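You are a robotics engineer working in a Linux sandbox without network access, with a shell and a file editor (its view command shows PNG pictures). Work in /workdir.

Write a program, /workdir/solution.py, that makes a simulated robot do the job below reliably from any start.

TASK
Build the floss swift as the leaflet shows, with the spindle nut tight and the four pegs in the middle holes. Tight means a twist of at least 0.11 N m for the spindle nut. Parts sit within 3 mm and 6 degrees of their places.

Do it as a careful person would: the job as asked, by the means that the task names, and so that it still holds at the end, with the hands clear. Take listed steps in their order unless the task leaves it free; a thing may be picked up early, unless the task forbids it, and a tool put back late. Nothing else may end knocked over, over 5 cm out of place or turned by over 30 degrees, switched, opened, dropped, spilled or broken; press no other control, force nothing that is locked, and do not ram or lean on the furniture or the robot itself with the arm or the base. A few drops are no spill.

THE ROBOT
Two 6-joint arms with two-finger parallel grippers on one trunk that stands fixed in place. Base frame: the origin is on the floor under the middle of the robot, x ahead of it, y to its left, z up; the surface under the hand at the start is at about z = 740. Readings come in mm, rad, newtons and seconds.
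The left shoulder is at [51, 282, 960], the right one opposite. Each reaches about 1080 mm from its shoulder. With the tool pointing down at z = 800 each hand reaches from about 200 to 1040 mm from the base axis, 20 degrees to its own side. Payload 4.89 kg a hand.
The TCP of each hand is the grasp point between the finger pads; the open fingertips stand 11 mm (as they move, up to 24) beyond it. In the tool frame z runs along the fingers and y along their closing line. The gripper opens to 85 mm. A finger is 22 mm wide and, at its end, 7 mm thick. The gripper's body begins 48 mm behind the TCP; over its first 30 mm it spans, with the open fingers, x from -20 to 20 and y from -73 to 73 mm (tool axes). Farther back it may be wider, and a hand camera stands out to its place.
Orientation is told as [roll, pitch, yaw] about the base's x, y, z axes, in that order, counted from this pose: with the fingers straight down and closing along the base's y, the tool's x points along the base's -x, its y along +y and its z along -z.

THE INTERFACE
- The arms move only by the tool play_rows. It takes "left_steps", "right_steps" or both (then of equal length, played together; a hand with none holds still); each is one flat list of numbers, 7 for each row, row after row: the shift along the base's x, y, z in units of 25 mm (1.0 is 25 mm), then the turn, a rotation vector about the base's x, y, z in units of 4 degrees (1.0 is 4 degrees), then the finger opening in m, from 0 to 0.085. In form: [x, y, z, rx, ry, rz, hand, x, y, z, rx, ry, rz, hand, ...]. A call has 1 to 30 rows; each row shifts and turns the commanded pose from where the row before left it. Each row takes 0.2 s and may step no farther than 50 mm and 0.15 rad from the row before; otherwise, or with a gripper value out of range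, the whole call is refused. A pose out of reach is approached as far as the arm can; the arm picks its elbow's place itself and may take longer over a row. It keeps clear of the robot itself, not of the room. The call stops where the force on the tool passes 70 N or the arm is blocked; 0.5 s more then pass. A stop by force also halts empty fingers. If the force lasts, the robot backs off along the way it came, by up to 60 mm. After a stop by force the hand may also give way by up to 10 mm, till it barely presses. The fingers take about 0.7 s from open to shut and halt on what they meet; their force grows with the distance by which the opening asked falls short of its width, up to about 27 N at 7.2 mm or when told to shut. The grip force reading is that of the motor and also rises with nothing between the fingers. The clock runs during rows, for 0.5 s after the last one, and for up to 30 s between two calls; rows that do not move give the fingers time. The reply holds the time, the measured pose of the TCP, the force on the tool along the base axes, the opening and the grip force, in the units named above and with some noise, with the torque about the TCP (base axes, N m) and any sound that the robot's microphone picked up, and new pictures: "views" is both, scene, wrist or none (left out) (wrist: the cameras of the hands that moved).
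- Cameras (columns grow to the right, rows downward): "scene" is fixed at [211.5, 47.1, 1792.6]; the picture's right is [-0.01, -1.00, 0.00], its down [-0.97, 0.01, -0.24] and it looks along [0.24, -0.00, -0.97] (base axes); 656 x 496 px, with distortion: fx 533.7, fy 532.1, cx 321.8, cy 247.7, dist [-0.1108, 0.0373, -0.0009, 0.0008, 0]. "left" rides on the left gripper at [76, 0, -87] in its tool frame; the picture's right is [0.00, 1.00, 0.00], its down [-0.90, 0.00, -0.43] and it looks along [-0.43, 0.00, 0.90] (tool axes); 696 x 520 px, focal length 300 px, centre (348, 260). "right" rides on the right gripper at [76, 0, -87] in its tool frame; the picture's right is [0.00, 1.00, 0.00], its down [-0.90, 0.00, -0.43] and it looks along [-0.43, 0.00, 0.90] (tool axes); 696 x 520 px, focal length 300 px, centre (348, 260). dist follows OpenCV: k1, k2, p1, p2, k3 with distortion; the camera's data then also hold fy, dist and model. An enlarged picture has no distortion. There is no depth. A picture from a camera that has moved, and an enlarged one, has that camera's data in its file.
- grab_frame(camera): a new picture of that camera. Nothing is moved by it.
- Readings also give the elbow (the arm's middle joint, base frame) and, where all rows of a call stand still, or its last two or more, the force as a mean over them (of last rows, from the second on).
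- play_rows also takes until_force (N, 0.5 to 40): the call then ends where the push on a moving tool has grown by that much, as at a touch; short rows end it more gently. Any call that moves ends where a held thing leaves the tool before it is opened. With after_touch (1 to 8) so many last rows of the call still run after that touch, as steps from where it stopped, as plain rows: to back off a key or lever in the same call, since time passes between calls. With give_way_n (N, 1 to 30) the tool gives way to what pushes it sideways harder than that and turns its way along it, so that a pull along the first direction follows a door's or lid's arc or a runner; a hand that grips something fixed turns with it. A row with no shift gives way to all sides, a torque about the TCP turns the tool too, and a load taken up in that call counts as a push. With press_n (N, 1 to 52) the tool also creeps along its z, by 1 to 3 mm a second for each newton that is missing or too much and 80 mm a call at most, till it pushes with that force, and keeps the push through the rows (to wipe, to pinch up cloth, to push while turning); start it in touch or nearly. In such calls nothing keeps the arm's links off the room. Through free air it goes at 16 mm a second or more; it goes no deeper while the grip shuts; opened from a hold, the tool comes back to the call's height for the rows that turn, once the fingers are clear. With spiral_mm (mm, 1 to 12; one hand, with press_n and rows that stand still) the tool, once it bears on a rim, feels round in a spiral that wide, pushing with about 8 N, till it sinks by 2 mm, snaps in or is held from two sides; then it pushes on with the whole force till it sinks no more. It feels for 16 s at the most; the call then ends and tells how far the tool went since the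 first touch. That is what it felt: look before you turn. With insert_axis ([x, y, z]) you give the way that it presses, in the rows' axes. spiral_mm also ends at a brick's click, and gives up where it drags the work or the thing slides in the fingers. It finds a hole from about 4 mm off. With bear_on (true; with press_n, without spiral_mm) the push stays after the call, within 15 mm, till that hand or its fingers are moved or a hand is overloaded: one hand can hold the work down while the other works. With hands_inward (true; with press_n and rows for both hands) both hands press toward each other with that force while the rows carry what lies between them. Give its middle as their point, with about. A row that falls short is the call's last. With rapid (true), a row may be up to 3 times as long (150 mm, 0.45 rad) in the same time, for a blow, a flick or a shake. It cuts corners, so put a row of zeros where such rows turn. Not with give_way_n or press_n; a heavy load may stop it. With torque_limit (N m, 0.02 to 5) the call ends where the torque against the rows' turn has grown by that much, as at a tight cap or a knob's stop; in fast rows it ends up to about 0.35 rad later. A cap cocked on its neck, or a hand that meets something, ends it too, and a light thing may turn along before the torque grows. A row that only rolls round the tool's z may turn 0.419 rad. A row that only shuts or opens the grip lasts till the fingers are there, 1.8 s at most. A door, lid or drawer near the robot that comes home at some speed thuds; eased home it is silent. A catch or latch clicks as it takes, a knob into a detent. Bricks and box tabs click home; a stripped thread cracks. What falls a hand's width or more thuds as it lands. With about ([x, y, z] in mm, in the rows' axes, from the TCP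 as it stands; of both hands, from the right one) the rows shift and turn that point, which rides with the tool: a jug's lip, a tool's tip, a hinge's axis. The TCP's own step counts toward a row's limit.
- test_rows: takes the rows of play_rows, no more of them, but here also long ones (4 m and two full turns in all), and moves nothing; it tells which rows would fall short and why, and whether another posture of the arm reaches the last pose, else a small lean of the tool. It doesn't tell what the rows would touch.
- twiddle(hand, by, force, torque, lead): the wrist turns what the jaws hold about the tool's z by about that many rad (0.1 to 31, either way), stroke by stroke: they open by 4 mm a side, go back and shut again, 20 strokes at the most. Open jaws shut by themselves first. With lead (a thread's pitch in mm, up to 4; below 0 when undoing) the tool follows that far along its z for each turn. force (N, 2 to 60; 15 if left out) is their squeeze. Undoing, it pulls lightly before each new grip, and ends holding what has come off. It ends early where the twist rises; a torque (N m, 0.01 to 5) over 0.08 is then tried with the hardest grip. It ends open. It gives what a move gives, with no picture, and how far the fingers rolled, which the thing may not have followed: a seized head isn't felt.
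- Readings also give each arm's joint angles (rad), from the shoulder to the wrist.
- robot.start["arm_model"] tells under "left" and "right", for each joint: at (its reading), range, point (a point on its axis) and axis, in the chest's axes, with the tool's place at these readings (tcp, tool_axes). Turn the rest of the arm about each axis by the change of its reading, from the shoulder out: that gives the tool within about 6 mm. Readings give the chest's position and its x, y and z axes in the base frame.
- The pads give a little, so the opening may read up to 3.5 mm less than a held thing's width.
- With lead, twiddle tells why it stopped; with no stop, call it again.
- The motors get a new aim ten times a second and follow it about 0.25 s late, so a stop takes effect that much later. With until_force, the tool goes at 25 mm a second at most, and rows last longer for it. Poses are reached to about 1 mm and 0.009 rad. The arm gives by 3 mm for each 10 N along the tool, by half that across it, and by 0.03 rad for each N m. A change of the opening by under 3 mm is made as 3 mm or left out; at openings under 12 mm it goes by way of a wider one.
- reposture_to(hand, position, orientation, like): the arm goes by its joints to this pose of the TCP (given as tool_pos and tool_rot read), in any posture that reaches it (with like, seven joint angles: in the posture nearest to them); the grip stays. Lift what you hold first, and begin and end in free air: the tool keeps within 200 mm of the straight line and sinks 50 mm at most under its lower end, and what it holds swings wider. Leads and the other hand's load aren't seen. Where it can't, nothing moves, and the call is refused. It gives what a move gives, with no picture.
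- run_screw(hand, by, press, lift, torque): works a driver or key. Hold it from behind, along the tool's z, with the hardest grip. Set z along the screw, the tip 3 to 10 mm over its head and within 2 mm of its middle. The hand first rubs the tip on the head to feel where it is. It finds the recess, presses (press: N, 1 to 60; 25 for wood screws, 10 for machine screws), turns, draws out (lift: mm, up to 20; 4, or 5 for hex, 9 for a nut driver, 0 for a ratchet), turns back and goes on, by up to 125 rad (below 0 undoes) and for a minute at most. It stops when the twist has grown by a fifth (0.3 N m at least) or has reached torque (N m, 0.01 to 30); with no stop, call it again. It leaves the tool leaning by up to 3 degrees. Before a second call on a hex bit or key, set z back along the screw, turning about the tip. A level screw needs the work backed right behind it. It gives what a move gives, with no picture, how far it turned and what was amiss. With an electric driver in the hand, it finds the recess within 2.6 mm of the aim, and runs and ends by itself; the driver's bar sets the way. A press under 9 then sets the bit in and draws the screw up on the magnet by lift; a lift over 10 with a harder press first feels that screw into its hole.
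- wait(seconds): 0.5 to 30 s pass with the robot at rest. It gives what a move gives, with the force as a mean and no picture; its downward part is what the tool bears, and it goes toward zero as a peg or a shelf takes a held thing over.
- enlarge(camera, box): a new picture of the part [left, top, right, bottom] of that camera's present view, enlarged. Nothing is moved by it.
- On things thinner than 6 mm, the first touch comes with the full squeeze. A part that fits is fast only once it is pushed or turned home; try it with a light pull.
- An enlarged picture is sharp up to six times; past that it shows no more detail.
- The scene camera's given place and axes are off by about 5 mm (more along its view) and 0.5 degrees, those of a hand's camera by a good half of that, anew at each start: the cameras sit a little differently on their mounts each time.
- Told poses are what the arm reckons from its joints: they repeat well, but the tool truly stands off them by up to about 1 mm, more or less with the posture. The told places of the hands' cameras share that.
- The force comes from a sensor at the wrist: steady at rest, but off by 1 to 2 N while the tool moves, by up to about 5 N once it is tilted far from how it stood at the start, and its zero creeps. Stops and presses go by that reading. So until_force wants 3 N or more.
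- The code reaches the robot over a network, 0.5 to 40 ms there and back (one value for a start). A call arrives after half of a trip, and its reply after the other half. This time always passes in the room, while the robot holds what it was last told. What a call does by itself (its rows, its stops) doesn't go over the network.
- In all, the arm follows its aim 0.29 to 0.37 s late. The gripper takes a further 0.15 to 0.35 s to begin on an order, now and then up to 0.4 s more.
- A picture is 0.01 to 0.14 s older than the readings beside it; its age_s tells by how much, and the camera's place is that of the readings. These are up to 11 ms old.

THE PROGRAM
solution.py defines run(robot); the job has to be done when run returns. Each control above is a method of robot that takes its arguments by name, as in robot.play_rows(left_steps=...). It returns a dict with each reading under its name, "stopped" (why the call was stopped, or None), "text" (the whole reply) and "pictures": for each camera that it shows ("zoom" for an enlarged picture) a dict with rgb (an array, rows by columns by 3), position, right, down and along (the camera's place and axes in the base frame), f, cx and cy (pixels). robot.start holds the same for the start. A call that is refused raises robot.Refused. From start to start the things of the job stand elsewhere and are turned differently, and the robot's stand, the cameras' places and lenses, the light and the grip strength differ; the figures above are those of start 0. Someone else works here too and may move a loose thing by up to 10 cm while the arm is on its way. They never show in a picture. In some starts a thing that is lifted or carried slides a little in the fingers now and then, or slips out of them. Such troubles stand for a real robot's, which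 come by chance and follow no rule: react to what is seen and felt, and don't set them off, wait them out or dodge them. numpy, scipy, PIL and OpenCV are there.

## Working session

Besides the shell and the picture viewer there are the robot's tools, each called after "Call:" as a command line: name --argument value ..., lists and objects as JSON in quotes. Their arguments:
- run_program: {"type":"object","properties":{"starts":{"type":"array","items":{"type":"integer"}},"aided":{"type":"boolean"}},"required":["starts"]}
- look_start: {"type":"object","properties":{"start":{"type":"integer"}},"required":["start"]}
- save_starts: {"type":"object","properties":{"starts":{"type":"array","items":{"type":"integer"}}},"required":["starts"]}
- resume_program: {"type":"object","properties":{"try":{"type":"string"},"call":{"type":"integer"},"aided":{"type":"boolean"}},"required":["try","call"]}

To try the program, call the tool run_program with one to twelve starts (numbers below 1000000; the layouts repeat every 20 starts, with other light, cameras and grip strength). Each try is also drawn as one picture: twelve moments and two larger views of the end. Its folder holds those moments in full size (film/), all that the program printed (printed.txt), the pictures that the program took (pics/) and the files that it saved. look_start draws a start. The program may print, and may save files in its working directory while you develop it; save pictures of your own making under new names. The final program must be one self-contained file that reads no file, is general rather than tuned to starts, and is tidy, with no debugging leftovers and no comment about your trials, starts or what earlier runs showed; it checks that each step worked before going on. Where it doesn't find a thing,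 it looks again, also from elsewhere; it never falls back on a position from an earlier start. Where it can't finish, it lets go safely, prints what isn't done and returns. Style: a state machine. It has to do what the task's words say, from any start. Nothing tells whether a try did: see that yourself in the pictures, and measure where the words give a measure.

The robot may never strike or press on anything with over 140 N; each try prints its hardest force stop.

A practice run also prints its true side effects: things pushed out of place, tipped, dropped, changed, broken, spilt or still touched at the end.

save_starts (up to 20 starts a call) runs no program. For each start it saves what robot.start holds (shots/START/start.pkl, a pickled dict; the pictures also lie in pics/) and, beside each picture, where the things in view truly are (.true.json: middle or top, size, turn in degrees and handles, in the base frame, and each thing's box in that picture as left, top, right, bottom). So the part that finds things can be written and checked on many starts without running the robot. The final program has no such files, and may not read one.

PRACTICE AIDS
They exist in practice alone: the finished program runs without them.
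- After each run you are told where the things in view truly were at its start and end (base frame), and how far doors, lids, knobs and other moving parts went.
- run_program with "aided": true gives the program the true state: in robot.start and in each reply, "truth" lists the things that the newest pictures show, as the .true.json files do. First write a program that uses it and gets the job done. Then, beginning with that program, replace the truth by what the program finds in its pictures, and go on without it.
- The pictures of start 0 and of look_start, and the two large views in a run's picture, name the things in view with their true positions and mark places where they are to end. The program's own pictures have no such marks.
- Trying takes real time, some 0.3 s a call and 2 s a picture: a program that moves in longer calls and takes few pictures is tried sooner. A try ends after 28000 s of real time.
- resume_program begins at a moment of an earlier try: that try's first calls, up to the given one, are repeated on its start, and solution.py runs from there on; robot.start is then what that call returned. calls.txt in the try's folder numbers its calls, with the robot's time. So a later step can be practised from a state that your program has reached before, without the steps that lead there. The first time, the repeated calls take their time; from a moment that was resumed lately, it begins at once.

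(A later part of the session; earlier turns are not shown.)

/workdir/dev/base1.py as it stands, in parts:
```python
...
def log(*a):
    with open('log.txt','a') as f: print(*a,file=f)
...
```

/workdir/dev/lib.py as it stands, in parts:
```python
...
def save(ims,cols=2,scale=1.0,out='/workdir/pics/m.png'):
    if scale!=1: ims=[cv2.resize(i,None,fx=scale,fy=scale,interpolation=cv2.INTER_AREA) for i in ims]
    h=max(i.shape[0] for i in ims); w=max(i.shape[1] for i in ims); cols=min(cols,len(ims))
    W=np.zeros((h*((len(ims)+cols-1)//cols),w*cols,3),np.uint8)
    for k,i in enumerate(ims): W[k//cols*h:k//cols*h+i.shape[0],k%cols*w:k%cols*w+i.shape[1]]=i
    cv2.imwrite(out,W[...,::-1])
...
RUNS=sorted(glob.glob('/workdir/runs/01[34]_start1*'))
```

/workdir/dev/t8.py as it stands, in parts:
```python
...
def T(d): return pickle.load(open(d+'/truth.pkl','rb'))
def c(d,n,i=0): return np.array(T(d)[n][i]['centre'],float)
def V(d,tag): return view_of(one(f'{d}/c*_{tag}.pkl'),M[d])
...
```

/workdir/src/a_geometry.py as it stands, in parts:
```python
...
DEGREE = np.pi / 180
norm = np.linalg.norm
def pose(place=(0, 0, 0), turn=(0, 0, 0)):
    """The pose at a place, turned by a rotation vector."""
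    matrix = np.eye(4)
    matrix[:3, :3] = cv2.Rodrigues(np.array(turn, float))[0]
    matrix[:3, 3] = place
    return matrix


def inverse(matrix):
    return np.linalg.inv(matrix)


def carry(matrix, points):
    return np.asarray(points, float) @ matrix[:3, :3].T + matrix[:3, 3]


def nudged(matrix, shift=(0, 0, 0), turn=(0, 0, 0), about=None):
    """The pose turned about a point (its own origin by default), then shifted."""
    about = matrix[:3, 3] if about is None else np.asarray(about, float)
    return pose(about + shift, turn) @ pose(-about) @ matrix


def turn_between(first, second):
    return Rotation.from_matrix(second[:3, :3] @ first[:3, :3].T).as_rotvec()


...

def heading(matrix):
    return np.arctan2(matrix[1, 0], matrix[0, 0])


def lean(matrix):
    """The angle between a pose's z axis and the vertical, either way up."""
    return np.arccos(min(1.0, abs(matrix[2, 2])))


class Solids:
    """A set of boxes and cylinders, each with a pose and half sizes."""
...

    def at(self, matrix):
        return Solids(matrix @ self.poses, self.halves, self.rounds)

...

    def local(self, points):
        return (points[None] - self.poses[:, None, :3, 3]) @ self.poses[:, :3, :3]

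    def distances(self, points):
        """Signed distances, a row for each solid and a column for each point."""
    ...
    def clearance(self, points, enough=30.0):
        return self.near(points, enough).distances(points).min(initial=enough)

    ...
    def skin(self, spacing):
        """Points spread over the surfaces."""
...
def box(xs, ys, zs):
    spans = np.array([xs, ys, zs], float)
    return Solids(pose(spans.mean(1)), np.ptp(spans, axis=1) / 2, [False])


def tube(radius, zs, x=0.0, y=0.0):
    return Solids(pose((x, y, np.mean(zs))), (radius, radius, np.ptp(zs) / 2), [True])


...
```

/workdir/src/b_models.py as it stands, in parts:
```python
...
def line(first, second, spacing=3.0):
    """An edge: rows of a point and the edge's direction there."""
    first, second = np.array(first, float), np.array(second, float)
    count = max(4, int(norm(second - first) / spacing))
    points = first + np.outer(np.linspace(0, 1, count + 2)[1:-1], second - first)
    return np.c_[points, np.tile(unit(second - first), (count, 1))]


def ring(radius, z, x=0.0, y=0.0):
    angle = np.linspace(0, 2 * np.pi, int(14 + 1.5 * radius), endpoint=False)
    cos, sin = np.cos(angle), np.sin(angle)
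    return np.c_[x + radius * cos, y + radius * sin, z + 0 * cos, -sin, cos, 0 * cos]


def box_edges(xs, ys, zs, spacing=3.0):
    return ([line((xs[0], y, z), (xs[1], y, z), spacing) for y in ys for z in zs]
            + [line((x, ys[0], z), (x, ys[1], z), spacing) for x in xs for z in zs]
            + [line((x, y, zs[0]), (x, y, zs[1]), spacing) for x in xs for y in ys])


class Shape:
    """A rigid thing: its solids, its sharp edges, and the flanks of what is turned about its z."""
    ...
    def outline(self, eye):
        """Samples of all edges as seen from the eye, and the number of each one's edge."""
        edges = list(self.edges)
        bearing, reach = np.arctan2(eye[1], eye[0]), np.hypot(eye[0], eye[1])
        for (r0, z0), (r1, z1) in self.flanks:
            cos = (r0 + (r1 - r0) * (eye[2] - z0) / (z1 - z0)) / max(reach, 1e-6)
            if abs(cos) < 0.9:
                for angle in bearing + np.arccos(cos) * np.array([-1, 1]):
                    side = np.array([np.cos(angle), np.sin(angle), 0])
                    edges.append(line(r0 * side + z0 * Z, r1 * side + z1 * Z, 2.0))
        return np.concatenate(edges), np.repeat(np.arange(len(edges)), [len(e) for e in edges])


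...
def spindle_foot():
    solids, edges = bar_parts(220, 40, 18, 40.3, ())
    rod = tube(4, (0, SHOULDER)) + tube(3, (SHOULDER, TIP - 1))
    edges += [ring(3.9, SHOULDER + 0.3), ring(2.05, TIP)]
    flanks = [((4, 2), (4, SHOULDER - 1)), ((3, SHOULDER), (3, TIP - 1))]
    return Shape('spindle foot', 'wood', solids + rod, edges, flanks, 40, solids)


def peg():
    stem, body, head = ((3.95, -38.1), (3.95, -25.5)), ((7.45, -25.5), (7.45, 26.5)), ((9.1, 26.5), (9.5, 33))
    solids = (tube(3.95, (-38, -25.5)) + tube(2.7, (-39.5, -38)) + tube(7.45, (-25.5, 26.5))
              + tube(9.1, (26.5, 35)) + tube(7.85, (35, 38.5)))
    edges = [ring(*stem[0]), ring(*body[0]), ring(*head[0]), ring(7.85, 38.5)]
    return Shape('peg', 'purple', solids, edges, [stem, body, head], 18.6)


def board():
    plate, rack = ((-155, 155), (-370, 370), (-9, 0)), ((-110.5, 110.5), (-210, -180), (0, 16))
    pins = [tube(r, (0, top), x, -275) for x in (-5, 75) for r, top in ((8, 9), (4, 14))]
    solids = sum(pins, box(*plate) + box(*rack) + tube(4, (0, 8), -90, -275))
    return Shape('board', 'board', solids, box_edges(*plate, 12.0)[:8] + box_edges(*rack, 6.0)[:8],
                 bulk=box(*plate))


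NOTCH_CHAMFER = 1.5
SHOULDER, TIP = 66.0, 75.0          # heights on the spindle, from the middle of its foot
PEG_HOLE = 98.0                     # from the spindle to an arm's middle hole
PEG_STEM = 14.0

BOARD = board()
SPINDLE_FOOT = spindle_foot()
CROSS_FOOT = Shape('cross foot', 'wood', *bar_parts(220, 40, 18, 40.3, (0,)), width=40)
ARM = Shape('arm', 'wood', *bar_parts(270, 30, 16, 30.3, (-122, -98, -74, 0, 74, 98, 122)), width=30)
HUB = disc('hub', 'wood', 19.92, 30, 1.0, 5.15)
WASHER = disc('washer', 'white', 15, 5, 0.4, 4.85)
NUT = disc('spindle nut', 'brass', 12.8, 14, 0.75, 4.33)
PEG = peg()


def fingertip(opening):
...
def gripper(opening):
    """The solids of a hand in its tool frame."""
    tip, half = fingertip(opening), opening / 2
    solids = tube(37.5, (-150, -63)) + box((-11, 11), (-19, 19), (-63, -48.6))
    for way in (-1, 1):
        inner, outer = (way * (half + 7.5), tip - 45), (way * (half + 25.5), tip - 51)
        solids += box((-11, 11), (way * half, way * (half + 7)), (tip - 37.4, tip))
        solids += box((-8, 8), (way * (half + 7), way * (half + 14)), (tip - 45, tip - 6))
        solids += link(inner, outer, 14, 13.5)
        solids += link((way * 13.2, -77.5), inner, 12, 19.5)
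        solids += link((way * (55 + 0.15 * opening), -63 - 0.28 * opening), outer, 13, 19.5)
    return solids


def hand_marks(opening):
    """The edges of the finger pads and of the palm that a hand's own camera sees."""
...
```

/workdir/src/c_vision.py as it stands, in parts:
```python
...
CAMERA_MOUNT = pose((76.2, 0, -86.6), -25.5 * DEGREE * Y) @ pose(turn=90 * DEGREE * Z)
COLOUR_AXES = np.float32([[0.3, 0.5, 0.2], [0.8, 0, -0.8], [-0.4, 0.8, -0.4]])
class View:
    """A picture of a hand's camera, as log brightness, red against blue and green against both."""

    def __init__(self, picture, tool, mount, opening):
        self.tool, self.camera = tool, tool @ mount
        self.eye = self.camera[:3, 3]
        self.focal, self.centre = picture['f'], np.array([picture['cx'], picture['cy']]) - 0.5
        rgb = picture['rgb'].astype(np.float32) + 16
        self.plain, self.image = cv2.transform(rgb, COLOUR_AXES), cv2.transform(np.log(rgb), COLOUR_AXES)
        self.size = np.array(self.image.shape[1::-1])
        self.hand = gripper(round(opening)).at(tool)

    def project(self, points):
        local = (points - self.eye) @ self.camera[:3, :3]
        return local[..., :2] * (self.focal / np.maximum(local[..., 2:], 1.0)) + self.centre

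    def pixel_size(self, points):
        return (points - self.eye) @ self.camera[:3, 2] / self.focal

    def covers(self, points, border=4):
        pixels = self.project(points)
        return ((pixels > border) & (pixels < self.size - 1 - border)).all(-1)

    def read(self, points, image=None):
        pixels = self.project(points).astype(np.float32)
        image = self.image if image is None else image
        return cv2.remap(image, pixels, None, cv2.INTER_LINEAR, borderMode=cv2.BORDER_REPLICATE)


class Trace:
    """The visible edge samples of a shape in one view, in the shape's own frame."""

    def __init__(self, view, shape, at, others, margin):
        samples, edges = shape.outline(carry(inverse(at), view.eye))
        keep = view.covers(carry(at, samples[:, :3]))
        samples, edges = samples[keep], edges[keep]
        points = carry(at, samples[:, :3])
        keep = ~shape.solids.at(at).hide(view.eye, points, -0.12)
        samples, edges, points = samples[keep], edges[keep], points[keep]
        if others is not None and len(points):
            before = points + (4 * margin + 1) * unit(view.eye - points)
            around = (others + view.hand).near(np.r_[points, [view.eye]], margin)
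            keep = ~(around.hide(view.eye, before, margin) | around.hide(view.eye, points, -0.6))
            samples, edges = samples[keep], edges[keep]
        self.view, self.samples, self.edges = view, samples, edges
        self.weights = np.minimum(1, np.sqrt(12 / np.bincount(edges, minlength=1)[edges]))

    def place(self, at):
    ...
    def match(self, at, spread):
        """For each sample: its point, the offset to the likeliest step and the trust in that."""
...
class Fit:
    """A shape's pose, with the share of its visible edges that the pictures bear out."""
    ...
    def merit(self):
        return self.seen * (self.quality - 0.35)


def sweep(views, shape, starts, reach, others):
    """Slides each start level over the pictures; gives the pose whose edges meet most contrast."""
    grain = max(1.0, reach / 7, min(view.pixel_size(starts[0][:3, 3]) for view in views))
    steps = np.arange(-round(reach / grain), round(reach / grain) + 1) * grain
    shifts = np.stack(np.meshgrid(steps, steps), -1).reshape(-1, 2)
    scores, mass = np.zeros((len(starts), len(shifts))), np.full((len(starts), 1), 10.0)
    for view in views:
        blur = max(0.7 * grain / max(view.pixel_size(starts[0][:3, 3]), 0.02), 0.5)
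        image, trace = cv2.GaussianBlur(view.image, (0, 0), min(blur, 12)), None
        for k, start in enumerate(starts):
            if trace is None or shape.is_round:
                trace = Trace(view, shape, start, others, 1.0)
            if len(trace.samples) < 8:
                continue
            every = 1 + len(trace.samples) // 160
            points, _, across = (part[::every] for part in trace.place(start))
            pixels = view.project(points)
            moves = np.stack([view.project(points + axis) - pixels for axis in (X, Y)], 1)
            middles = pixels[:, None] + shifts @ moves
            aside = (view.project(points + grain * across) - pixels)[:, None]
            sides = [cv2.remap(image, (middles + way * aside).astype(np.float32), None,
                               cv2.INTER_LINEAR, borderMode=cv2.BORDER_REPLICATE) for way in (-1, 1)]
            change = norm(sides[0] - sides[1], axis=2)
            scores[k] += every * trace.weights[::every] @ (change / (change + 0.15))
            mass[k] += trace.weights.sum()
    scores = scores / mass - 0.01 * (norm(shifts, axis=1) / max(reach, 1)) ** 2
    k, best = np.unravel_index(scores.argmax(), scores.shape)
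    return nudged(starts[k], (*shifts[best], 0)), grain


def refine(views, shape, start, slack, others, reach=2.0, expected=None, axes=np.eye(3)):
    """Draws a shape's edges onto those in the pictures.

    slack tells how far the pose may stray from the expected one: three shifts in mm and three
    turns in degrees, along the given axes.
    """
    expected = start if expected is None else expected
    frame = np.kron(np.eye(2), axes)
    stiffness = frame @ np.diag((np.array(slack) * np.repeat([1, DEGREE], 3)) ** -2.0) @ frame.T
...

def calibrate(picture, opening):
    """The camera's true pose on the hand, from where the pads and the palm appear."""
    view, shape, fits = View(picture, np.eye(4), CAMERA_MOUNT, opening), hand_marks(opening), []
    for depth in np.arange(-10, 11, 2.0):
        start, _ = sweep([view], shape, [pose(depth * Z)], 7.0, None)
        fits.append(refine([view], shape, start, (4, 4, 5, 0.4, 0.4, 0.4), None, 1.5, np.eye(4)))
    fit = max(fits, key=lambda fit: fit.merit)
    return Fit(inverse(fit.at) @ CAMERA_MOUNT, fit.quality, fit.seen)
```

View /workdir/pics/m.png

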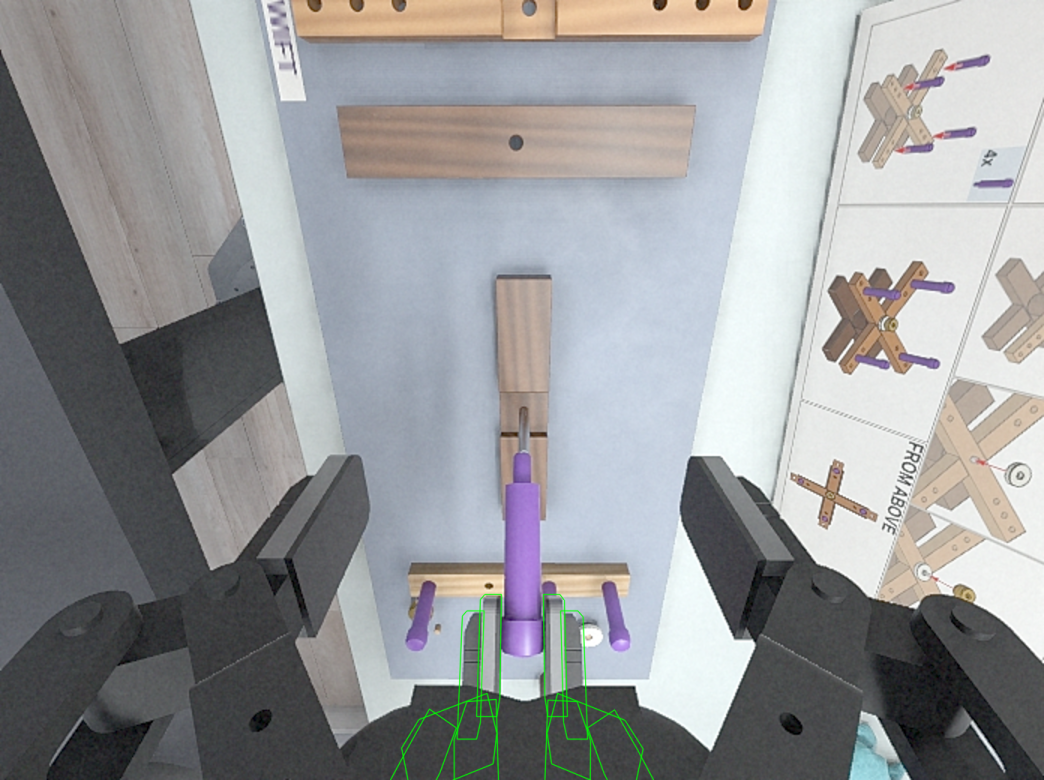

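```bash
cd /workdir; python - <<'E'
import re
s=open('src/a_geometry.py').read()
s=s.replace("""def heading(matrix):""","""def ramp(values, low, high):
    return np.clip((values - low) / (high - low), 0, 1)


def level(angle):
    \"\"\"The level direction at an angle from x.\"\"\"
    return np.array([np.cos(angle), np.sin(angle), 0])


def heading(matrix):""")
s=s.replace('''    def at(self, matrix):
        return Solids(''','''    def __iter__(self):
        return (Solids(*each) for each in zip(self.poses, self.halves, self.rounds[:, None]))

    def at(self, matrix):
        return Solids(''')
s=s.replace('''    def local(self, points):''','''    def tops(self):
        return self.poses[:, 2, 3] + (np.abs(self.poses[:, 2, :3]) * self.halves).sum(1)

    def local(self, points):''')
open('src/a_geometry.py','w').write(s)

s=open('src/b_models.py').read()
s=s.replace("""                    side = np.array([np.cos(angle), np.sin(angle), 0])
                    edges.append(line(r0 * side + z0 * Z, r1 * side + z1 * Z, 2.0))""","""                    edges.append(line(r0 * level(angle) + z0 * Z, r1 * level(angle) + z1 * Z, 2.0))""")
s=s.replace("""    stem, body, head = ((3.95, -38.1), (3.95, -25.5)), ((7.45, -25.5), (7.45, 26.5)), ((9.1, 26.5), (9.5, 33))""","""    stem, body, head = ((3.9, -38.3), (3.95, -25.5)), ((7.45, -25.5), (7.45, 26.5)), ((9.2, 26.6), (9.5, 33))""")
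s=s.replace("ring(2.05, TIP)]","ring(2.05, TIP + 0.2)]")
a=s.index('def board():'); b=s.index('NOTCH_CHAMFER = 1.5')
s=s[:a]+'''def board():
    """The board with its peg rack and pins, about the middle of the rack."""
    plate, rack = ((-155, 155), (-175, 565), (-17, -8)), ((-110.5, 110.5), (-15, 15), (-8, 8))
    pins = [tube(r, (-8, top), x, -80) for x in (-5, 75) for r, top in ((8, 1), (4, 6))]
    solids = sum(pins, box(*plate) + box(*rack) + tube(4, (-8, 0), -90, -80))
    edges = box_edges(*plate, 12.0) + box_edges(*rack, 6.0)
    return Shape('board', 'wood', solids, edges, bulk=box(*rack))


'''+s[b:]
s=s.replace('''def box_edges(xs, ys, zs, spacing=3.0):
    return ([line((xs[0], y, z), (xs[1], y, z), spacing) for y in ys for z in zs]
            + [line((x, ys[0], z), (x, ys[1], z), spacing) for x in xs for z in zs]
            + [line((x, y, zs[0]), (x, y, zs[1]), spacing) for x in xs for y in ys])''','''def box_edges(xs, ys, zs, spacing):
    """The level edges of a box."""
    return ([line((xs[0], y, z), (xs[1], y, z), spacing) for y in ys for z in zs]
            + [line((x, ys[0], z), (x, ys[1], z), spacing) for x in xs for z in zs])''')
s=s.replace('''PEG_STEM = 14.0
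''','''PEG_STEM = 14.0
TABLE_TOP = 740.0
OVER = pose(turn=np.pi * X)
AROUND = pose(turn=np.pi * Z)
''')
s=s.replace('''PEG = peg()
''','''PEG = peg()
TABLE = box((0, 1500), (-1500, 1500), (TABLE_TOP - 40, TABLE_TOP))
''')
s=s.replace('''    solids = tube(37.5, (-150, -63)) + box((-11, 11), (-19, 19), (-63, -48.6))
''','''    solids = tube(37.5, (-150, -63)) + box((-11, 11), (-19, 19), (-63, -48.6))
''')
open('src/b_models.py','w').write(s)

s=open('src/c_vision.py').read()
s=s.replace('''    def __init__(self, picture, tool, mount, opening):
        self.tool, self.camera = tool, tool @ mount''','''    def __init__(self, picture, tool, mount, opening, cast=(0, 0, 0)):
        self.tool, self.camera = tool, tool @ mount''')
s=s.replace('''        self.plain, self.image = cv2.transform(rgb, COLOUR_AXES), cv2.transform(np.log(rgb), COLOUR_AXES)
''','''        self.plain = cv2.transform(rgb, COLOUR_AXES)
        self.image = cv2.transform(np.log(rgb), COLOUR_AXES) - np.float32(cast)
''')
s=s.replace('''        return cv2.remap(image, pixels, None, cv2.INTER_LINEAR, borderMode=cv2.BORDER_REPLICATE)


class Trace''','''        return cv2.remap(image, pixels, None, cv2.INTER_LINEAR, borderMode=cv2.BORDER_REPLICATE)

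    def cast(self):
        """The colour of the brighter half of the picture, which is taken for grey."""
        pixels = self.image[::4, ::4].reshape(-1, 3)
        return np.median(pixels[pixels[:, 0] > np.median(pixels[:, 0])], 0) * (0, 1, 1)

    def tinted(self, tint, masks):
        """How much each pixel has of a tint, from 0 to 1; none where one of the solids is."""
        bright, red, green = cv2.split(cv2.GaussianBlur(self.image, (0, 0), 0.8))
        share = {'wood': lambda: ramp(red, 0.08, 0.18) * ramp(green, 0.16, 0.1) * ramp(green, -0.25, -0.15),
                 'brass': lambda: ramp(red, 0.2, 0.4) * ramp(green, 0.07, 0.14),
                 'purple': lambda: ramp(green, -0.12, -0.22),
                 'white': lambda: ramp(bright - np.median(bright), 0, 0.6) * ramp(red, 0.3, 0.15)}[tint]()
        for solid in masks:
            hull = cv2.convexHull(self.project(solid.skin(50.0)).astype(np.int32))
            cv2.fillConvexPoly(share, hull, 0)
        return share


class Trace''')
a=s.index('def sweep('); b=s.index('def refine(')
s=s[:a]+'''def sweep(views, shape, starts, reach, others):
    """Slides each start level to where its edges meet most contrast; gives them best first."""
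    grain = max(1.0, reach / 7, min(view.pixel_size(starts[0][:3, 3]) for view in views))
    steps = np.arange(-round(reach / grain), round(reach / grain) + 1) * grain
    shifts = np.stack(np.meshgrid(steps, steps), -1).reshape(-1, 2)
    scores, mass = np.zeros((len(starts), len(shifts))), np.full((len(starts), 1), 10.0)
    for view in views:
        blur = max(0.7 * grain / max(view.pixel_size(starts[0][:3, 3]), 0.02), 0.5)
        image, traces = cv2.GaussianBlur(view.image, (0, 0), min(blur, 12)), {}
        for k, start in enumerate(starts):
            attitude = tuple(np.round(4 * start[:3, :3]).flat)
            if attitude not in traces:
                traces[attitude] = Trace(view, shape, start, others, 1.0)
            trace = traces[attitude]
            if len(trace.samples) < 8:
                continue
            every = 1 + len(trace.samples) // 160
            points, _, across = (part[::every] for part in trace.place(start))
            pixels = view.project(points)
            moves = np.stack([view.project(points + axis) - pixels for axis in (X, Y)], 1)
            middles = pixels[:, None] + shifts @ moves
            aside = (view.project(points + grain * across) - pixels)[:, None]
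            sides = [cv2.remap(image, (middles + way * aside).astype(np.float32), None,
                               cv2.INTER_LINEAR, borderMode=cv2.BORDER_REPLICATE) for way in (-1, 1)]
            change = norm(sides[0] - sides[1], axis=2)
            scores[k] += every * trace.weights[::every] @ (change / (change + 0.15))
            mass[k] += trace.weights.sum()
    scores = scores / mass - 0.01 * (norm(shifts, axis=1) / max(reach, 1)) ** 2
    return [nudged(starts[k], (*shifts[scores[k].argmax()], 0)) for k in np.argsort(-scores.max(1))], grain


'''+s[b:]
a=s.index('def calibrate(')
s=s[:a]+'''def match(views, shape, starts, reach, slack, others, tries=3, axes=np.eye(3)):
    """The best fit that is reached from the most promising of some unlike starts."""
    ranked, grain = sweep(views, shape, starts, reach, others)
    chosen = []
    for start in ranked:
        if not any(abs(start[2, 3] - other[2, 3]) < 1 and norm(turn_between(start, other)) < 0.3
                   for other in chosen):
            chosen.append(start)
    fits = [refine(views, shape, start, slack, others, 1.5 * grain + 0.5, axes=axes) for start in chosen[:tries]]
    return max(fits, key=lambda fit: fit.merit)


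def calibrate(picture, opening):
    """The camera's true pose on the hand, from where the pads and the palm appear."""
    view, shape, fits = View(picture, np.eye(4), CAMERA_MOUNT, opening), hand_marks(opening), []
    for depth in np.arange(-10, 11, 2.0):
        (start,), _ = sweep([view], shape, [pose(depth * Z)], 7.0, None)
        fits.append(refine([view], shape, start, (4, 4, 5, 0.4, 0.4, 0.4), None, 1.5, np.eye(4)))
    fit = max(fits, key=lambda fit: fit.merit)
    return Fit(inverse(fit.at) @ CAMERA_MOUNT, fit.quality, fit.seen)


'''
open('src/c_vision.py','w').write(s)

open('src/d_finding.py','w').write('''# ----------------------------------------------------------------------------------- finding

CELL = 3.0


class Thing:
    """A shape at a pose."""

    def __init__(self, shape, at):
        self.shape, self.at = shape, at

    @property
    def place(self):
        return self.at[:3, 3]

    @property
    def solids(self):
        return self.shape.solids.at(self.at)

    @property
    def points(self):
        return carry(self.at, self.shape.points)


def solids_of(things):
    return sum((thing.solids for thing in things), Solids())


@lru_cache(maxsize=None)
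def postures(shape):
    """The ways in which a shape may lie, in groups that look alike from above."""
    def turned(sides, step, offsets):
        return [[pose(turn=(yaw + offset) * DEGREE * Z) @ side for offset in offsets for side in sides]
                for yaw in range(0, 180, step)]

    if shape is PEG:
        return [[pose()]] + turned([pose(turn=way * 90 * DEGREE * Y) for way in (-1, 1)], 15, (0, -5, 5))
    if shape.is_round:
        return [[pose()] + [pose(turn=tilt * DEGREE * level(way * DEGREE)) for tilt in (22, 50, 90)
                            for way in range(0, 180 if tilt == 90 else 360, 22 if tilt == 90 else 45)]]
    return turned({BOARD: [pose(), AROUND], SPINDLE_FOOT: [pose()]}.get(shape, [pose(), OVER]), 5, (0, -1.7, 1.7))


def rest_height(shape, at):
    """How high a shape's origin lies above what bears it; a standing peg rests on its shoulder."""
    height = -(shape.points @ at[2, :3]).min()
    if shape is BOARD:
        return height + 9
    return height - PEG_STEM if shape is PEG and at[2, 2] > 0.9 else height


@lru_cache(maxsize=None)
def stencils(shape, group):
    """Level cuts through a shape: each one's height, and weights for its inside and its rim."""
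    at = postures(shape)[group][0]
    points, cuts = carry(at, shape.points), []
    xs, ys = (CELL * np.arange(-n, n + 1) for n in (np.abs(points[:, :2]).max(0) / CELL).astype(int) + 4)
    for height in (-20, 0, 20) if np.ptp(points[:, 2]) > 50 else (0,):
        grid = np.stack(np.meshgrid(xs, ys, height), -1).reshape(-1, 3)
        gap = shape.bulk.at(at).distances(grid).min(0).reshape(len(ys), len(xs))
        inside, rim = gap < 0, (gap > 4) & (gap < 10)
        cuts.append((height, np.float32(inside / inside.sum() - rim / rim.sum())))
    return cuts


def spots(view, shape, known, count):
    """The places where a view's colours look most like the shape, each with its postures."""
    share = view.tinted(shape.tint, sum((thing.shape.bulk.at(thing.at) for thing in known
                                         if thing.shape.tint == shape.tint), Solids()))
    span = np.arange(-1.25, 1.25, CELL / (view.eye[2] - TABLE_TOP)) * (view.eye[2] - TABLE_TOP)
    grid = np.stack(np.meshgrid(view.eye[0] + span, view.eye[1] + span, 0), -1)[:, :, 0]
    grounds, scores, heights = {}, [], []
    for group, turns in enumerate(postures(shape)):
        heights.append(round(TABLE_TOP + 9 + rest_height(shape, turns[0])))
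        layers = []
        for height, weights in stencils(shape, group):
            z = heights[-1] + height
            if z not in grounds:
                grounds[z] = view.read(grid + z * Z, share) * view.covers(grid + z * Z, 0)
            layers.append(cv2.filter2D(grounds[z], -1, weights))
        scores.append(np.mean(layers, 0))
    score, groups = np.max(scores, 0), np.argmax(scores, 0)
    for _ in range(count):
        row, column = np.unravel_index(score.argmax(), score.shape)
        group = groups[row, column]
        if score[row, column] < (0.08 if shape.tint == 'white' else 0.25):
            return
        place = grid[row, column] + heights[group] * Z
        yield place, postures(shape)[group], score[row, column]
        hull = carry(pose(place) @ postures(shape)[group][0], shape.points)[:, :2] - grid[0, 0, :2]
        hull = cv2.convexHull(np.int32(hull / CELL))
        cv2.fillConvexPoly(score, hull, 0)
        cv2.polylines(score, [hull], True, 0, 4)


def resting(eye, place, shape, turns, ground):
    """The poses along a line of sight in which the shape would be borne by the ground."""
    starts = []
    for top in np.unique(np.round(ground.tops())):
        poses = [nudged(turn, eye + (place - eye) * (top + rest_height(shape, turn) - eye[2]) / (place[2] - eye[2]))
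                 for turn in turns]
        sole = carry(poses[0], shape.points[np.hypot(*shape.points[:, :2].T) > 6]) * (1, 1, 0) + top * Z
        if ground.clearance(sole - Z, 1.0) < 0 < ground.clearance(sole + 4 * Z, 1.0):
            starts += poses
    return starts


def search(views, wanted, known):
    """Looks for the wanted shapes among the known things; gives the things that are found."""
    found = []
    for is_round in (False, True):
        things, fits = known + found, []
        others = solids_of(things)
        for shape in dict.fromkeys(shape for shape in wanted if shape.is_round == is_round):
            slack = (5, 5, 3, 10, 10, 1) if is_round else (5, 5, 2, 2, 2, 3)
            for view in views:
                for place, turns, score in spots(view, shape, things, wanted.count(shape) + (2 if is_round else 4)):
                    starts = resting(view.eye, place, shape, turns, others + TABLE)
                    if starts:
                        fits.append((match([view], shape, starts, 9.0, slack, others), shape)); fits[-1][0].score=score
        search.log+=fits
        for fit, shape in sorted(fits, key=lambda pair: -pair[0].merit):
            thing = Thing(shape, fit.at); thing.fit=fit
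            if (fit.quality > 0.5 and fit.seen > 25
                    and sum(other.shape is shape for other in found) < wanted.count(shape)
                    and solids_of(found).clearance(carry(fit.at, 0.6 * shape.points)) > -2):
                found.append(thing)
    return found


search.log=[]
''')
E
cd dev; cat > t11.py <<'E'
from t8 import *
NAMES={SPINDLE_FOOT:'spindle foot',CROSS_FOOT:'cross foot',ARM:'swift arm',HUB:'wooden hub',WASHER:'nylon washer',NUT:'spindle nut',PEG:'swift peg'}
def VV(d,tag):
    v=V(d,tag); v.image=v.image-np.float32(V(d,'locate'+v.h[0].upper()).cast()); return v
def err(d,shape,at):
    if shape is BOARD: return at[:3,3]-(c(d,'spindle foot')*[1,1,0]+[-5,-195,757])
    return min((at[:3,3]-t['centre']+(np.array([0,0,33]) if shape is SPINDLE_FOOT else 0) for t in T(d)[NAMES[shape]]),key=norm)
if __name__=='__main__':
  stats={}
  for d in RUNS:
    t=time.time(); search.log.clear()
    b=search([VV(d,'locateL'),VV(d,'locateR')],[BOARD],[]); t1=time.time()
    if not b: print(d[-3:],'no board',[(round(f.quality,2),round(f.seen)) for f,s in search.log]); b=[Thing(BOARD,pose(c(d,'spindle foot')*[1,1,0]+[-5,-195,757]))]
    want=[SPINDLE_FOOT,CROSS_FOOT,ARM,ARM,HUB,WASHER,WASHER,NUT]+[PEG]*4
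    F=search([VV(d,'surveyL'),VV(d,'surveyR')],want,b)
    miss=list(want)
    for f in F: miss.remove(f.shape)
    print(d[-3:],'t %.1f %.1f'%(t1-t,time.time()-t1),'board',err(d,BOARD,b[0].at).round(0),'missing',[m.name for m in miss],'wrong',[(f.shape.name,err(d,f.shape,f.at).round(0),round(f.fit.quality,2)) for f in F if norm(err(d,f.shape,f.at))>4],'sides',[round(f.at[2,2]) for f in F if f.shape in(CROSS_FOOT,ARM)],'tilt',[round(lean(f.at)/DEGREE) for f in F if f.shape in(HUB,NUT)])
    for f,s in search.log: stats.setdefault((s.name,norm(err(d,s,f.at)[:2])<8),[]).append((f.quality,f.seen,f.score))
  for k in sorted(stats): print(k,len(stats[k]),np.quantile(stats[k],[0,.1,.5,.9,1],axis=0).T.ravel())
E
python t11.py
```

```text
100 t 1.1 4.1 board [-2. -0. -1.] missing ['spindle foot', 'hub', 'peg'] wrong [] sides [1, -1, -1] tilt [6]
101 t 1.1 5.1 board [ 1. -1.  1.] missing ['peg'] wrong [('washer', array([0., 1., 5.]), np.float64(1.0)), ('washer', array([312., 420.,  -7.]), np.float64(0.74))] sides [1, -1, -1] tilt [1, 27]
102 t 1.1 5.3 board [-0.  1. -1.] missing ['peg'] wrong [('spindle nut', array([ 1., -1., -5.]), np.float64(0.85))] sides [1, -1, -1] tilt [0, 1]
103 t 1.1 4.2 board [ 1. -1. -1.] missing ['cross foot', 'arm', 'spindle nut', 'peg'] wrong [('arm', array([391., -38.,  -9.]), np.float64(0.56)), ('washer', array([304., 192.,  -8.]), np.float64(0.76))] sides [-1] tilt [15]
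104 t 1.2 4.1 board [-0.  1. -1.] missing ['spindle foot', 'cross foot', 'arm', 'spindle nut'] wrong [('arm', array([ 352., -422.,  -10.]), np.float64(0.53)), ('peg', array([220.,  76., -41.]), np.float64(0.69))] sides [-1] tilt [17]
105 t 1.1 5.4 board [-1. -1. -1.] missing ['peg'] wrong [('spindle nut', array([ 2.,  4., 12.]), np.float64(0.82))] sides [1, -1, 1] tilt [1, 59]
106 t 1.1 5.2 board [ 1.  0. -0.] missing ['peg'] wrong [('washer', array([285., 244., -11.]), np.float64(0.67)), ('washer', array([238., 423.,  -8.]), np.float64(0.61))] sides [1, -1, 1] tilt [1, 3]
107 t 1.2 3.6 board [ 1.  1. -1.] missing ['spindle foot', 'washer', 'spindle nut'] wrong [('peg', array([194., 286., -40.]), np.float64(0.51)), ('washer', array([188., 197.,  -6.]), np.float64(0.55))] sides [1, -1, -1] tilt [22]
108 t 1.0 3.3 board [ 0. -1.  0.] missing ['spindle foot', 'cross foot', 'arm', 'peg'] wrong [('arm', array([-151.,    0.,    1.]), np.float64(0.62)), ('spindle nut', array([ 1.,  7., 11.]), np.float64(0.64))] sides [1] tilt [1, 81]
109 t 1.0 4.7 board [1. 0. 0.] missing ['peg'] wrong [('washer', array([230., 483.,  -8.]), np.float64(0.62)), ('washer', array([239., 346.,  -7.]), np.float64(0.56))] sides [1, -1, -1] tilt [1, 5]
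110 t 1.0 5.0 board [0. 0. 0.] missing ['washer'] wrong [('washer', array([219., 374.,  -8.]), np.float64(0.72)), ('hub', array([351., 447.,   1.]), np.float64(0.59))] sides [1, -1, -1] tilt [10, 49]
111 t 1.0 4.2 board [ 1.  0. -0.] missing ['cross foot'] wrong [('spindle foot', array([347., 208.,  -9.]), np.float64(0.64)), ('arm', array([ 330., -565.,   -9.]), np.float64(0.52))] sides [1, 1] tilt [1, 26]
112 t 1.1 3.7 board [-0. -1. -1.] missing ['spindle foot', 'spindle nut'] wrong [('washer', array([315., 239.,  -7.]), np.float64(0.72))] sides [1, -1, -1] tilt [0]
113 t 1.1 4.2 board [-0. -0.  0.] missing ['spindle foot', 'cross foot', 'spindle nut', 'peg'] wrong [('washer', array([156., 225.,  -7.]), np.float64(0.68))] sides [1, -1] tilt [16]
114 t 1.1 4.7 board [-3. -1.  0.] missing ['spindle foot'] wrong [('spindle nut', array([-0., -2., -4.]), np.float64(0.95)), ('peg', array([ 4., -1., -3.]), np.float64(0.89)), ('hub', array([140., 248.,   4.]), np.float64(0.55))] sides [1, -1, 1] tilt [9, 83]
115 t 1.1 5.2 board [-0.  0. -1.] missing [] wrong [('peg', array([221., 266., -40.]), np.float64(0.56))] sides [1, -1, -1] tilt [2, 4]
116 t 1.1 5.1 board [ 1.  0. -1.] missing ['peg'] wrong [('hub', array([230., 952.,   1.]), np.float64(0.9))] sides [1, -1, -1] tilt [27, 39]
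117 t 1.1 3.4 board [ 1. -0. -0.] missing ['spindle foot', 'cross foot', 'arm', 'hub', 'peg'] wrong [('arm', array([339., -36.,  -9.]), np.float64(0.85)), ('spindle nut', array([0., 1., 4.]), np.float64(0.86))] sides [-1] tilt [29]
118 t 1.1 5.3 board [-0. -1. -0.] missing ['peg'] wrong [('spindle nut', array([0., 1., 4.]), np.float64(0.8)), ('washer', array([265., 358.,  -8.]), np.float64(0.66))] sides [1, -1, -1] tilt [1, 22]
119 t 1.1 4.7 board [0. 1. 0.] missing ['spindle nut', 'peg'] wrong [('washer', array([-1.,  0.,  5.]), np.float64(0.9)), ('hub', array([-41., 908.,   1.]), np.float64(0.87))] sides [1, -1, -1] tilt [39]
('arm', np.False_) 162 [  0.     0.23   0.35   0.52   0.85   0.   102.26 237.29 297.92 321.84   0.25   0.3    0.41   0.7    0.78]
('arm', np.True_) 31 [  0.89   0.9    0.96   0.98   0.99 211.17 249.22 271.98 307.84 307.84   0.82   0.99   1.     1.     1.  ]
('board', np.False_) 163 [  0.18   0.29   0.45   0.71   0.86  40.97 114.05 145.22 177.95 190.16   0.35   0.47   0.82   0.96   1.  ]
('board', np.True_) 37 [  0.66   0.77   0.89   0.95   0.97 102.82 104.46 144.78 178.   186.66   0.51   0.65   0.73   0.81   0.85]
('cross foot', np.False_) 134 [  0.     0.26   0.46   0.85   0.92   0.   100.68 160.88 234.96 237.63   0.35   0.4    0.53   0.94   0.94]
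('cross foot', np.True_) 14 [  0.73   0.74   0.94   0.96   0.96 129.16 136.95 149.31 201.62 213.04   0.98   0.98   0.99   1.     1.  ]
('hub', np.False_) 68 [  0.     0.     0.54   0.69   0.9    0.     0.   105.08 114.41 114.77   0.42   0.48   0.63   0.72   0.84]
('hub', np.True_) 15 [  0.75   0.84   0.9    0.94   0.96  64.84  94.76 102.84 110.61 112.76   0.64   0.73   0.81   0.97   0.99]
('peg', np.False_) 67 [  0.2    0.24   0.34   0.47   0.69  20.1   97.58 108.03 112.34 112.68   0.3    0.33   0.45   0.67   0.7 ]
('peg', np.True_) 65 [ 0.7   0.8   0.89  0.94  0.95 47.81 49.89 68.77 80.17 82.98  0.49  0.68  0.79  0.87  0.89]
('spindle foot', np.False_) 126 [  0.     0.21   0.36   0.61   0.84   0.   105.33 256.06 282.47 292.47   0.35   0.4    0.53   0.98   1.  ]
('spindle foot', np.True_) 22 [  0.69   0.77   0.87   0.91   0.92 248.4  280.87 290.49 290.49 290.49   0.92   0.94   0.94   0.94   0.94]
('spindle nut', np.True_) 14 [ 0.64  0.66  0.85  0.95  0.95 60.99 67.05 80.84 81.56 90.31  0.5   0.63  0.85  0.91  0.92]
('washer', np.False_) 117 [  0.     0.     0.48   0.68   0.99   0.     0.    86.85  92.93 107.29   0.19   0.23   0.3    0.38   0.6 ]
('washer', np.True_) 27 [ 0.9   0.95  0.99  1.    1.   79.01 79.01 79.44 79.85 79.85  0.42  0.46  0.59  0.71  0.76]
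```

```bash
cd /workdir; python - <<'E'
s=open('src/c_vision.py').read()
s=s.replace("        return self.seen * (self.quality - 0.35)","        return self.quality * self.seen / (self.seen + 15)")
open('src/c_vision.py','w').write(s)
s=open('src/d_finding.py').read()
s=s.replace("ground.clearance(sole - Z, 1.0) < 0 < ground.clearance(sole + 4 * Z, 1.0)","ground.clearance(sole - 3 * Z, 1.0) < 0 < ground.clearance(sole + 5 * Z, 1.0)")
s=s.replace("def spots(view, shape, known, count):","def spots(view, shape, known, area, count):")
s=s.replace("""    span = np.arange(-1.25, 1.25, CELL / (view.eye[2] - TABLE_TOP)) * (view.eye[2] - TABLE_TOP)
    grid = np.stack(np.meshgrid(view.eye[0] + span, view.eye[1] + span, 0), -1)[:, :, 0]
""","""    reach = 1.25 * (view.eye[2] - TABLE_TOP)
    span = np.arange(-reach, reach, CELL)
    grid = np.stack(np.meshgrid(view.eye[0] + span[span > -0.6 * reach], view.eye[1] + span, 0), -1)[:, :, 0]
""")
s=s.replace("""    score, groups = np.max(scores, 0), np.argmax(scores, 0)
""","""    score, groups = np.max(scores, 0), np.argmax(scores, 0)
    score[area.distances(grid.reshape(-1, 3) + TABLE_TOP * Z).reshape(score.shape) > 0] = 0
""")
s=s.replace("(0.08 if shape.tint == 'white' else 0.25)","(0.08 if shape.tint == 'white' else 0.35)")
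a=s.index('def search('); 
s=s[:a]+'''def search(views, wanted, known, area):
    """Looks for the wanted shapes in an area, among the known things; gives those that it finds."""
    found = []
    for shape in dict.fromkeys(wanted):
        things, fits, missing = known + found, [], wanted.count(shape)
        others = solids_of(things)
        slack = (5, 5, 3, 8, 8, 1) if shape.is_round else (5, 5, 1.5, 0.3, 0.3, 3)
        for view in views:
            for place, turns, score in spots(view, shape, things, area, missing + (5 if shape is BOARD else 2)):
                starts = resting(view.eye, place, shape, turns, others + TABLE)
                if starts:
                    fit = match([view], shape, starts, 9.0, slack, others)
                    fit.score=score; search.log.append((fit,shape))
                    if fit.merit > 0.5:
                        fits.append((fit.merit + (0 if shape is BOARD else 0.3 * score), fit))
        for _, fit in sorted(fits, key=lambda pair: -pair[0]):
            if missing and solids_of(found).clearance(carry(fit.at, 0.6 * shape.points)) > -2:
                found.append(Thing(shape, fit.at)); found[-1].fit=fit
                missing -= 1
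    return found


search.log=[]
'''
open('src/d_finding.py','w').write(s)
s=open('dev/t11.py').read()
s=s.replace("[BOARD],[])","[BOARD],[],TABLE)").replace("want,b)","want,b,box((-250,215),(-500,900),(-50,50)).at(b[0].at))").replace("round(f.fit.quality,2)","float(round(f.fit.merit,2))").replace("(f.quality,f.seen,f.score)","(f.merit,f.score)").replace("if norm(err(d,f.shape,f.at))>4","if norm(err(d,f.shape,f.at))>6").replace("err(d,f.shape,f.at).round(0)","err(d,f.shape,f.at).astype(int).tolist()").replace("stats.setdefault((s.name,norm(err(d,s,f.at)[:2])<8)","stats.setdefault((s.name,bool(norm(err(d,s,f.at)[:2])<8))")
open('dev/t11.py','w').write(s)
E
cd dev; python t11.py
```

```text
100 t 1.1 3.5 board [-2. -1. -1.] missing ['peg'] wrong [] sides [-1, 1, -1] tilt [0, 10]
101 t 1.0 3.8 board [ 1. -1.  1.] missing ['peg'] wrong [('washer', [125, 412, -7], 0.55)] sides [-1, -1, 1] tilt [1, 27]
102 t 0.9 3.4 board [-0.  2. -1.] missing ['peg'] wrong [] sides [-1, -1, 1] tilt [0, 8]
103 t 1.0 3.1 board [ 1. -1. -1.] missing ['washer', 'spindle nut', 'peg'] wrong [] sides [-1, 1, -1] tilt [15]
104 t 0.9 3.1 board [-0.  0. -1.] missing ['spindle nut', 'peg'] wrong [] sides [-1, -1, 1] tilt [17]
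105 t 0.9 3.4 board [-2. -1. -1.] missing ['peg'] wrong [('spindle nut', [1, 4, 11], 0.67)] sides [-1, -1, 1] tilt [1, 58]
106 t 0.9 3.3 board [ 1.  0. -0.] missing ['washer', 'peg'] wrong [('washer', [-134, 509, 1], 0.52)] sides [-1, 1, -1] tilt [1, 28]
107 t 0.9 3.5 board [ 0. -1. -0.] missing ['washer', 'peg'] wrong [] sides [-1, -1, 1] tilt [22, 23]
108 t 0.9 3.5 board [ 0. -1. -0.] missing ['peg'] wrong [('spindle nut', [0, 5, 9], 0.55)] sides [-1, -1, 1] tilt [1, 81]
109 t 1.0 3.3 board [1. 0. 0.] missing ['peg'] wrong [('washer', [-130, 510, 3], 0.53)] sides [-1, 1, -1] tilt [1, 3]
110 t 1.0 3.1 board [0. 0. 0.] missing ['washer'] wrong [('washer', [-130, 509, 3], 0.5)] sides [-1, -1, 1] tilt [1, 10]
111 t 1.0 3.9 board [ 1.  0. -0.] missing ['arm'] wrong [] sides [-1, 1] tilt [1, 27]
112 t 1.0 3.4 board [-0. -1. -1.] missing ['washer'] wrong [] sides [-1, 1, -1] tilt [0, 3]
113 t 0.9 3.7 board [ 2. -1.  0.] missing ['peg'] wrong [] sides [-1, -1, 1] tilt [16, 3]
114 t 1.1 3.6 board [-3. -1.  0.] missing [] wrong [] sides [-1, 1, -1] tilt [2, 9]
115 t 0.9 3.7 board [-0.  0. -1.] missing ['peg'] wrong [] sides [-1, 1, -1] tilt [2, 26]
116 t 1.1 3.5 board [2. 1. 0.] missing ['washer', 'peg'] wrong [('hub', [230, 952, 0], 0.74)] sides [-1, -1, 1] tilt [39, 27]
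117 t 1.1 3.8 board [ 1. -0. -0.] missing ['washer', 'peg'] wrong [] sides [-1, 1, -1] tilt [1, 26]
118 t 1.0 3.7 board [-0. -1. -0.] missing ['washer', 'peg'] wrong [] sides [-1, -1, 1] tilt [3, 23]
119 t 1.1 3.3 board [ 0.  1. -0.] missing ['spindle nut', 'peg'] wrong [('washer', [-130, 509, 4], 0.52)] sides [-1, -1, 1] tilt [0]
('arm', False) 41 [0.25 0.31 0.37 0.54 0.55 0.36 0.45 0.45 0.49 0.55]
('arm', True) 39 [0.82 0.84 0.89 0.92 0.94 0.82 0.99 1.   1.   1.  ]
('board', False) 199 [0.08 0.23 0.39 0.62 0.79 0.35 0.44 0.72 0.94 1.  ]
('board', True) 40 [0.6  0.68 0.79 0.86 0.88 0.51 0.66 0.72 0.8  0.85]
('cross foot', False) 44 [0.15 0.32 0.46 0.51 0.56 0.35 0.4  0.83 0.87 0.89]
('cross foot', True) 20 [0.8  0.82 0.85 0.87 0.89 0.65 0.97 0.99 1.   1.  ]
('hub', False) 43 [0.37 0.47 0.61 0.74 0.76 0.36 0.4  0.49 0.64 0.72]
('hub', True) 20 [0.63 0.65 0.77 0.83 0.84 0.57 0.71 0.81 0.97 0.99]
('peg', False) 55 [0.16 0.19 0.28 0.35 0.4  0.37 0.38 0.46 0.67 0.7 ]
('peg', True) 65 [0.54 0.63 0.74 0.79 0.8  0.49 0.68 0.79 0.87 0.89]
('spindle foot', False) 79 [0.14 0.23 0.33 0.58 0.61 0.39 0.41 0.47 0.99 1.  ]
('spindle foot', True) 40 [0.65 0.72 0.81 0.86 0.88 0.77 0.93 0.94 0.94 0.95]
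('spindle nut', True) 17 [0.55 0.62 0.68 0.8  0.82 0.5  0.7  0.85 0.91 0.92]
('washer', False) 120 [0.   0.   0.31 0.45 0.58 0.15 0.18 0.22 0.28 0.53]
('washer', True) 27 [0.75 0.8  0.84 0.84 0.84 0.42 0.46 0.6  0.71 0.76]
```

```bash
cd /workdir/dev; cat > t12.py <<'E'
from t11 import *
ims=[]
for k,shape in ((10,WASHER),(17,WASHER),(0,PEG),(2,PEG)):
    d=RUNS[k]; b=[Thing(BOARD,pose(c(d,'spindle foot')*[1,1,0]+[-5,-195,757]))]; v=VV(d,'surveyR'); area=box((-250,215),(-500,900),(-50,50)).at(b[0].at)
    im=v.rgb.copy(); sh=v.tinted(shape.tint,Solids())
    for place,turns,score in spots(v,shape,b,area,6):
        st=resting(v.eye,place,shape,turns,solids_of(b)+TABLE)
        print(d[-3:],place.round(),round(float(score),2),len(turns),[round(s[2,3]) for s in st[::len(turns)]], err(d,shape,pose(place)).round())
        cv2.circle(im,tuple(v.project(place).astype(int)),4,(255,0,0),-1)
    ims+=[im[:340],cv2.cvtColor((sh*255).astype(np.uint8),cv2.COLOR_GRAY2RGB)[:340]]
save(ims,2,.7)
E
python t12.py
```

```text
110 [ 492. -276.  752.] 0.59 26 [] [ 2. -1. -8.]
110 [ 573. -276.  752.] 0.57 26 [] [ 3. -1. -8.]
110 [663. -57. 752.] 0.21 26 [742, 752] [ 93. 218.  -8.]
110 [ 687. -417.  752.] 0.19 26 [742] [ 117. -142.   -8.]
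110 [690. -87. 752.] 0.18 26 [742] [120. 188.  -8.]
110 [684. -21. 752.] 0.17 26 [742] [114. 254.  -8.]
117 [ 691. -226.  752.] 0.54 26 [] [ 1. -1. -8.]
117 [ 775. -226.  752.] 0.53 26 [760, 760] [ 5. -1. -8.]
117 [895. 164. 752.] 0.23 26 [742] [125. 389.  -8.]
117 [901. 218. 752.] 0.21 26 [742] [131. 443.  -8.]
117 [895.  44. 752.] 0.18 26 [742] [125. 269.  -8.]
117 [904. -37. 752.] 0.17 26 [742] [134. 188.  -8.]
100 [469. -91. 774.] 0.88 1 [788, 790] [  4.   4. -16.]
100 [403. -94. 774.] 0.79 1 [788, 790] [ -2.   1. -16.]
100 [532. -94. 774.] 0.7 1 [788, 790] [  7.   1. -16.]
100 [616. -91. 758.] 0.66 6 [772, 774] [ 31.   4. -32.]
100 [565. -94. 758.] 0.45 6 [772, 774] [-20.   1. -32.]
100 [556. -76. 758.] 0.39 6 [772, 774] [-29.  19. -32.]
102 [370. -89. 774.] 0.87 1 [788, 790] [  5.   6. -16.]
102 [301. -92. 774.] 0.8 1 [788, 790] [ -4.   3. -16.]
102 [436. -92. 774.] 0.69 1 [788, 790] [ 11.   3. -16.]
102 [517. -89. 758.] 0.66 6 [772, 774] [ 32.   6. -32.]
102 [466. -92. 758.] 0.45 6 [772, 774] [-19.   3. -32.]
102 [457. -74. 758.] 0.39 6 [772, 774] [-28.  21. -32.]
```

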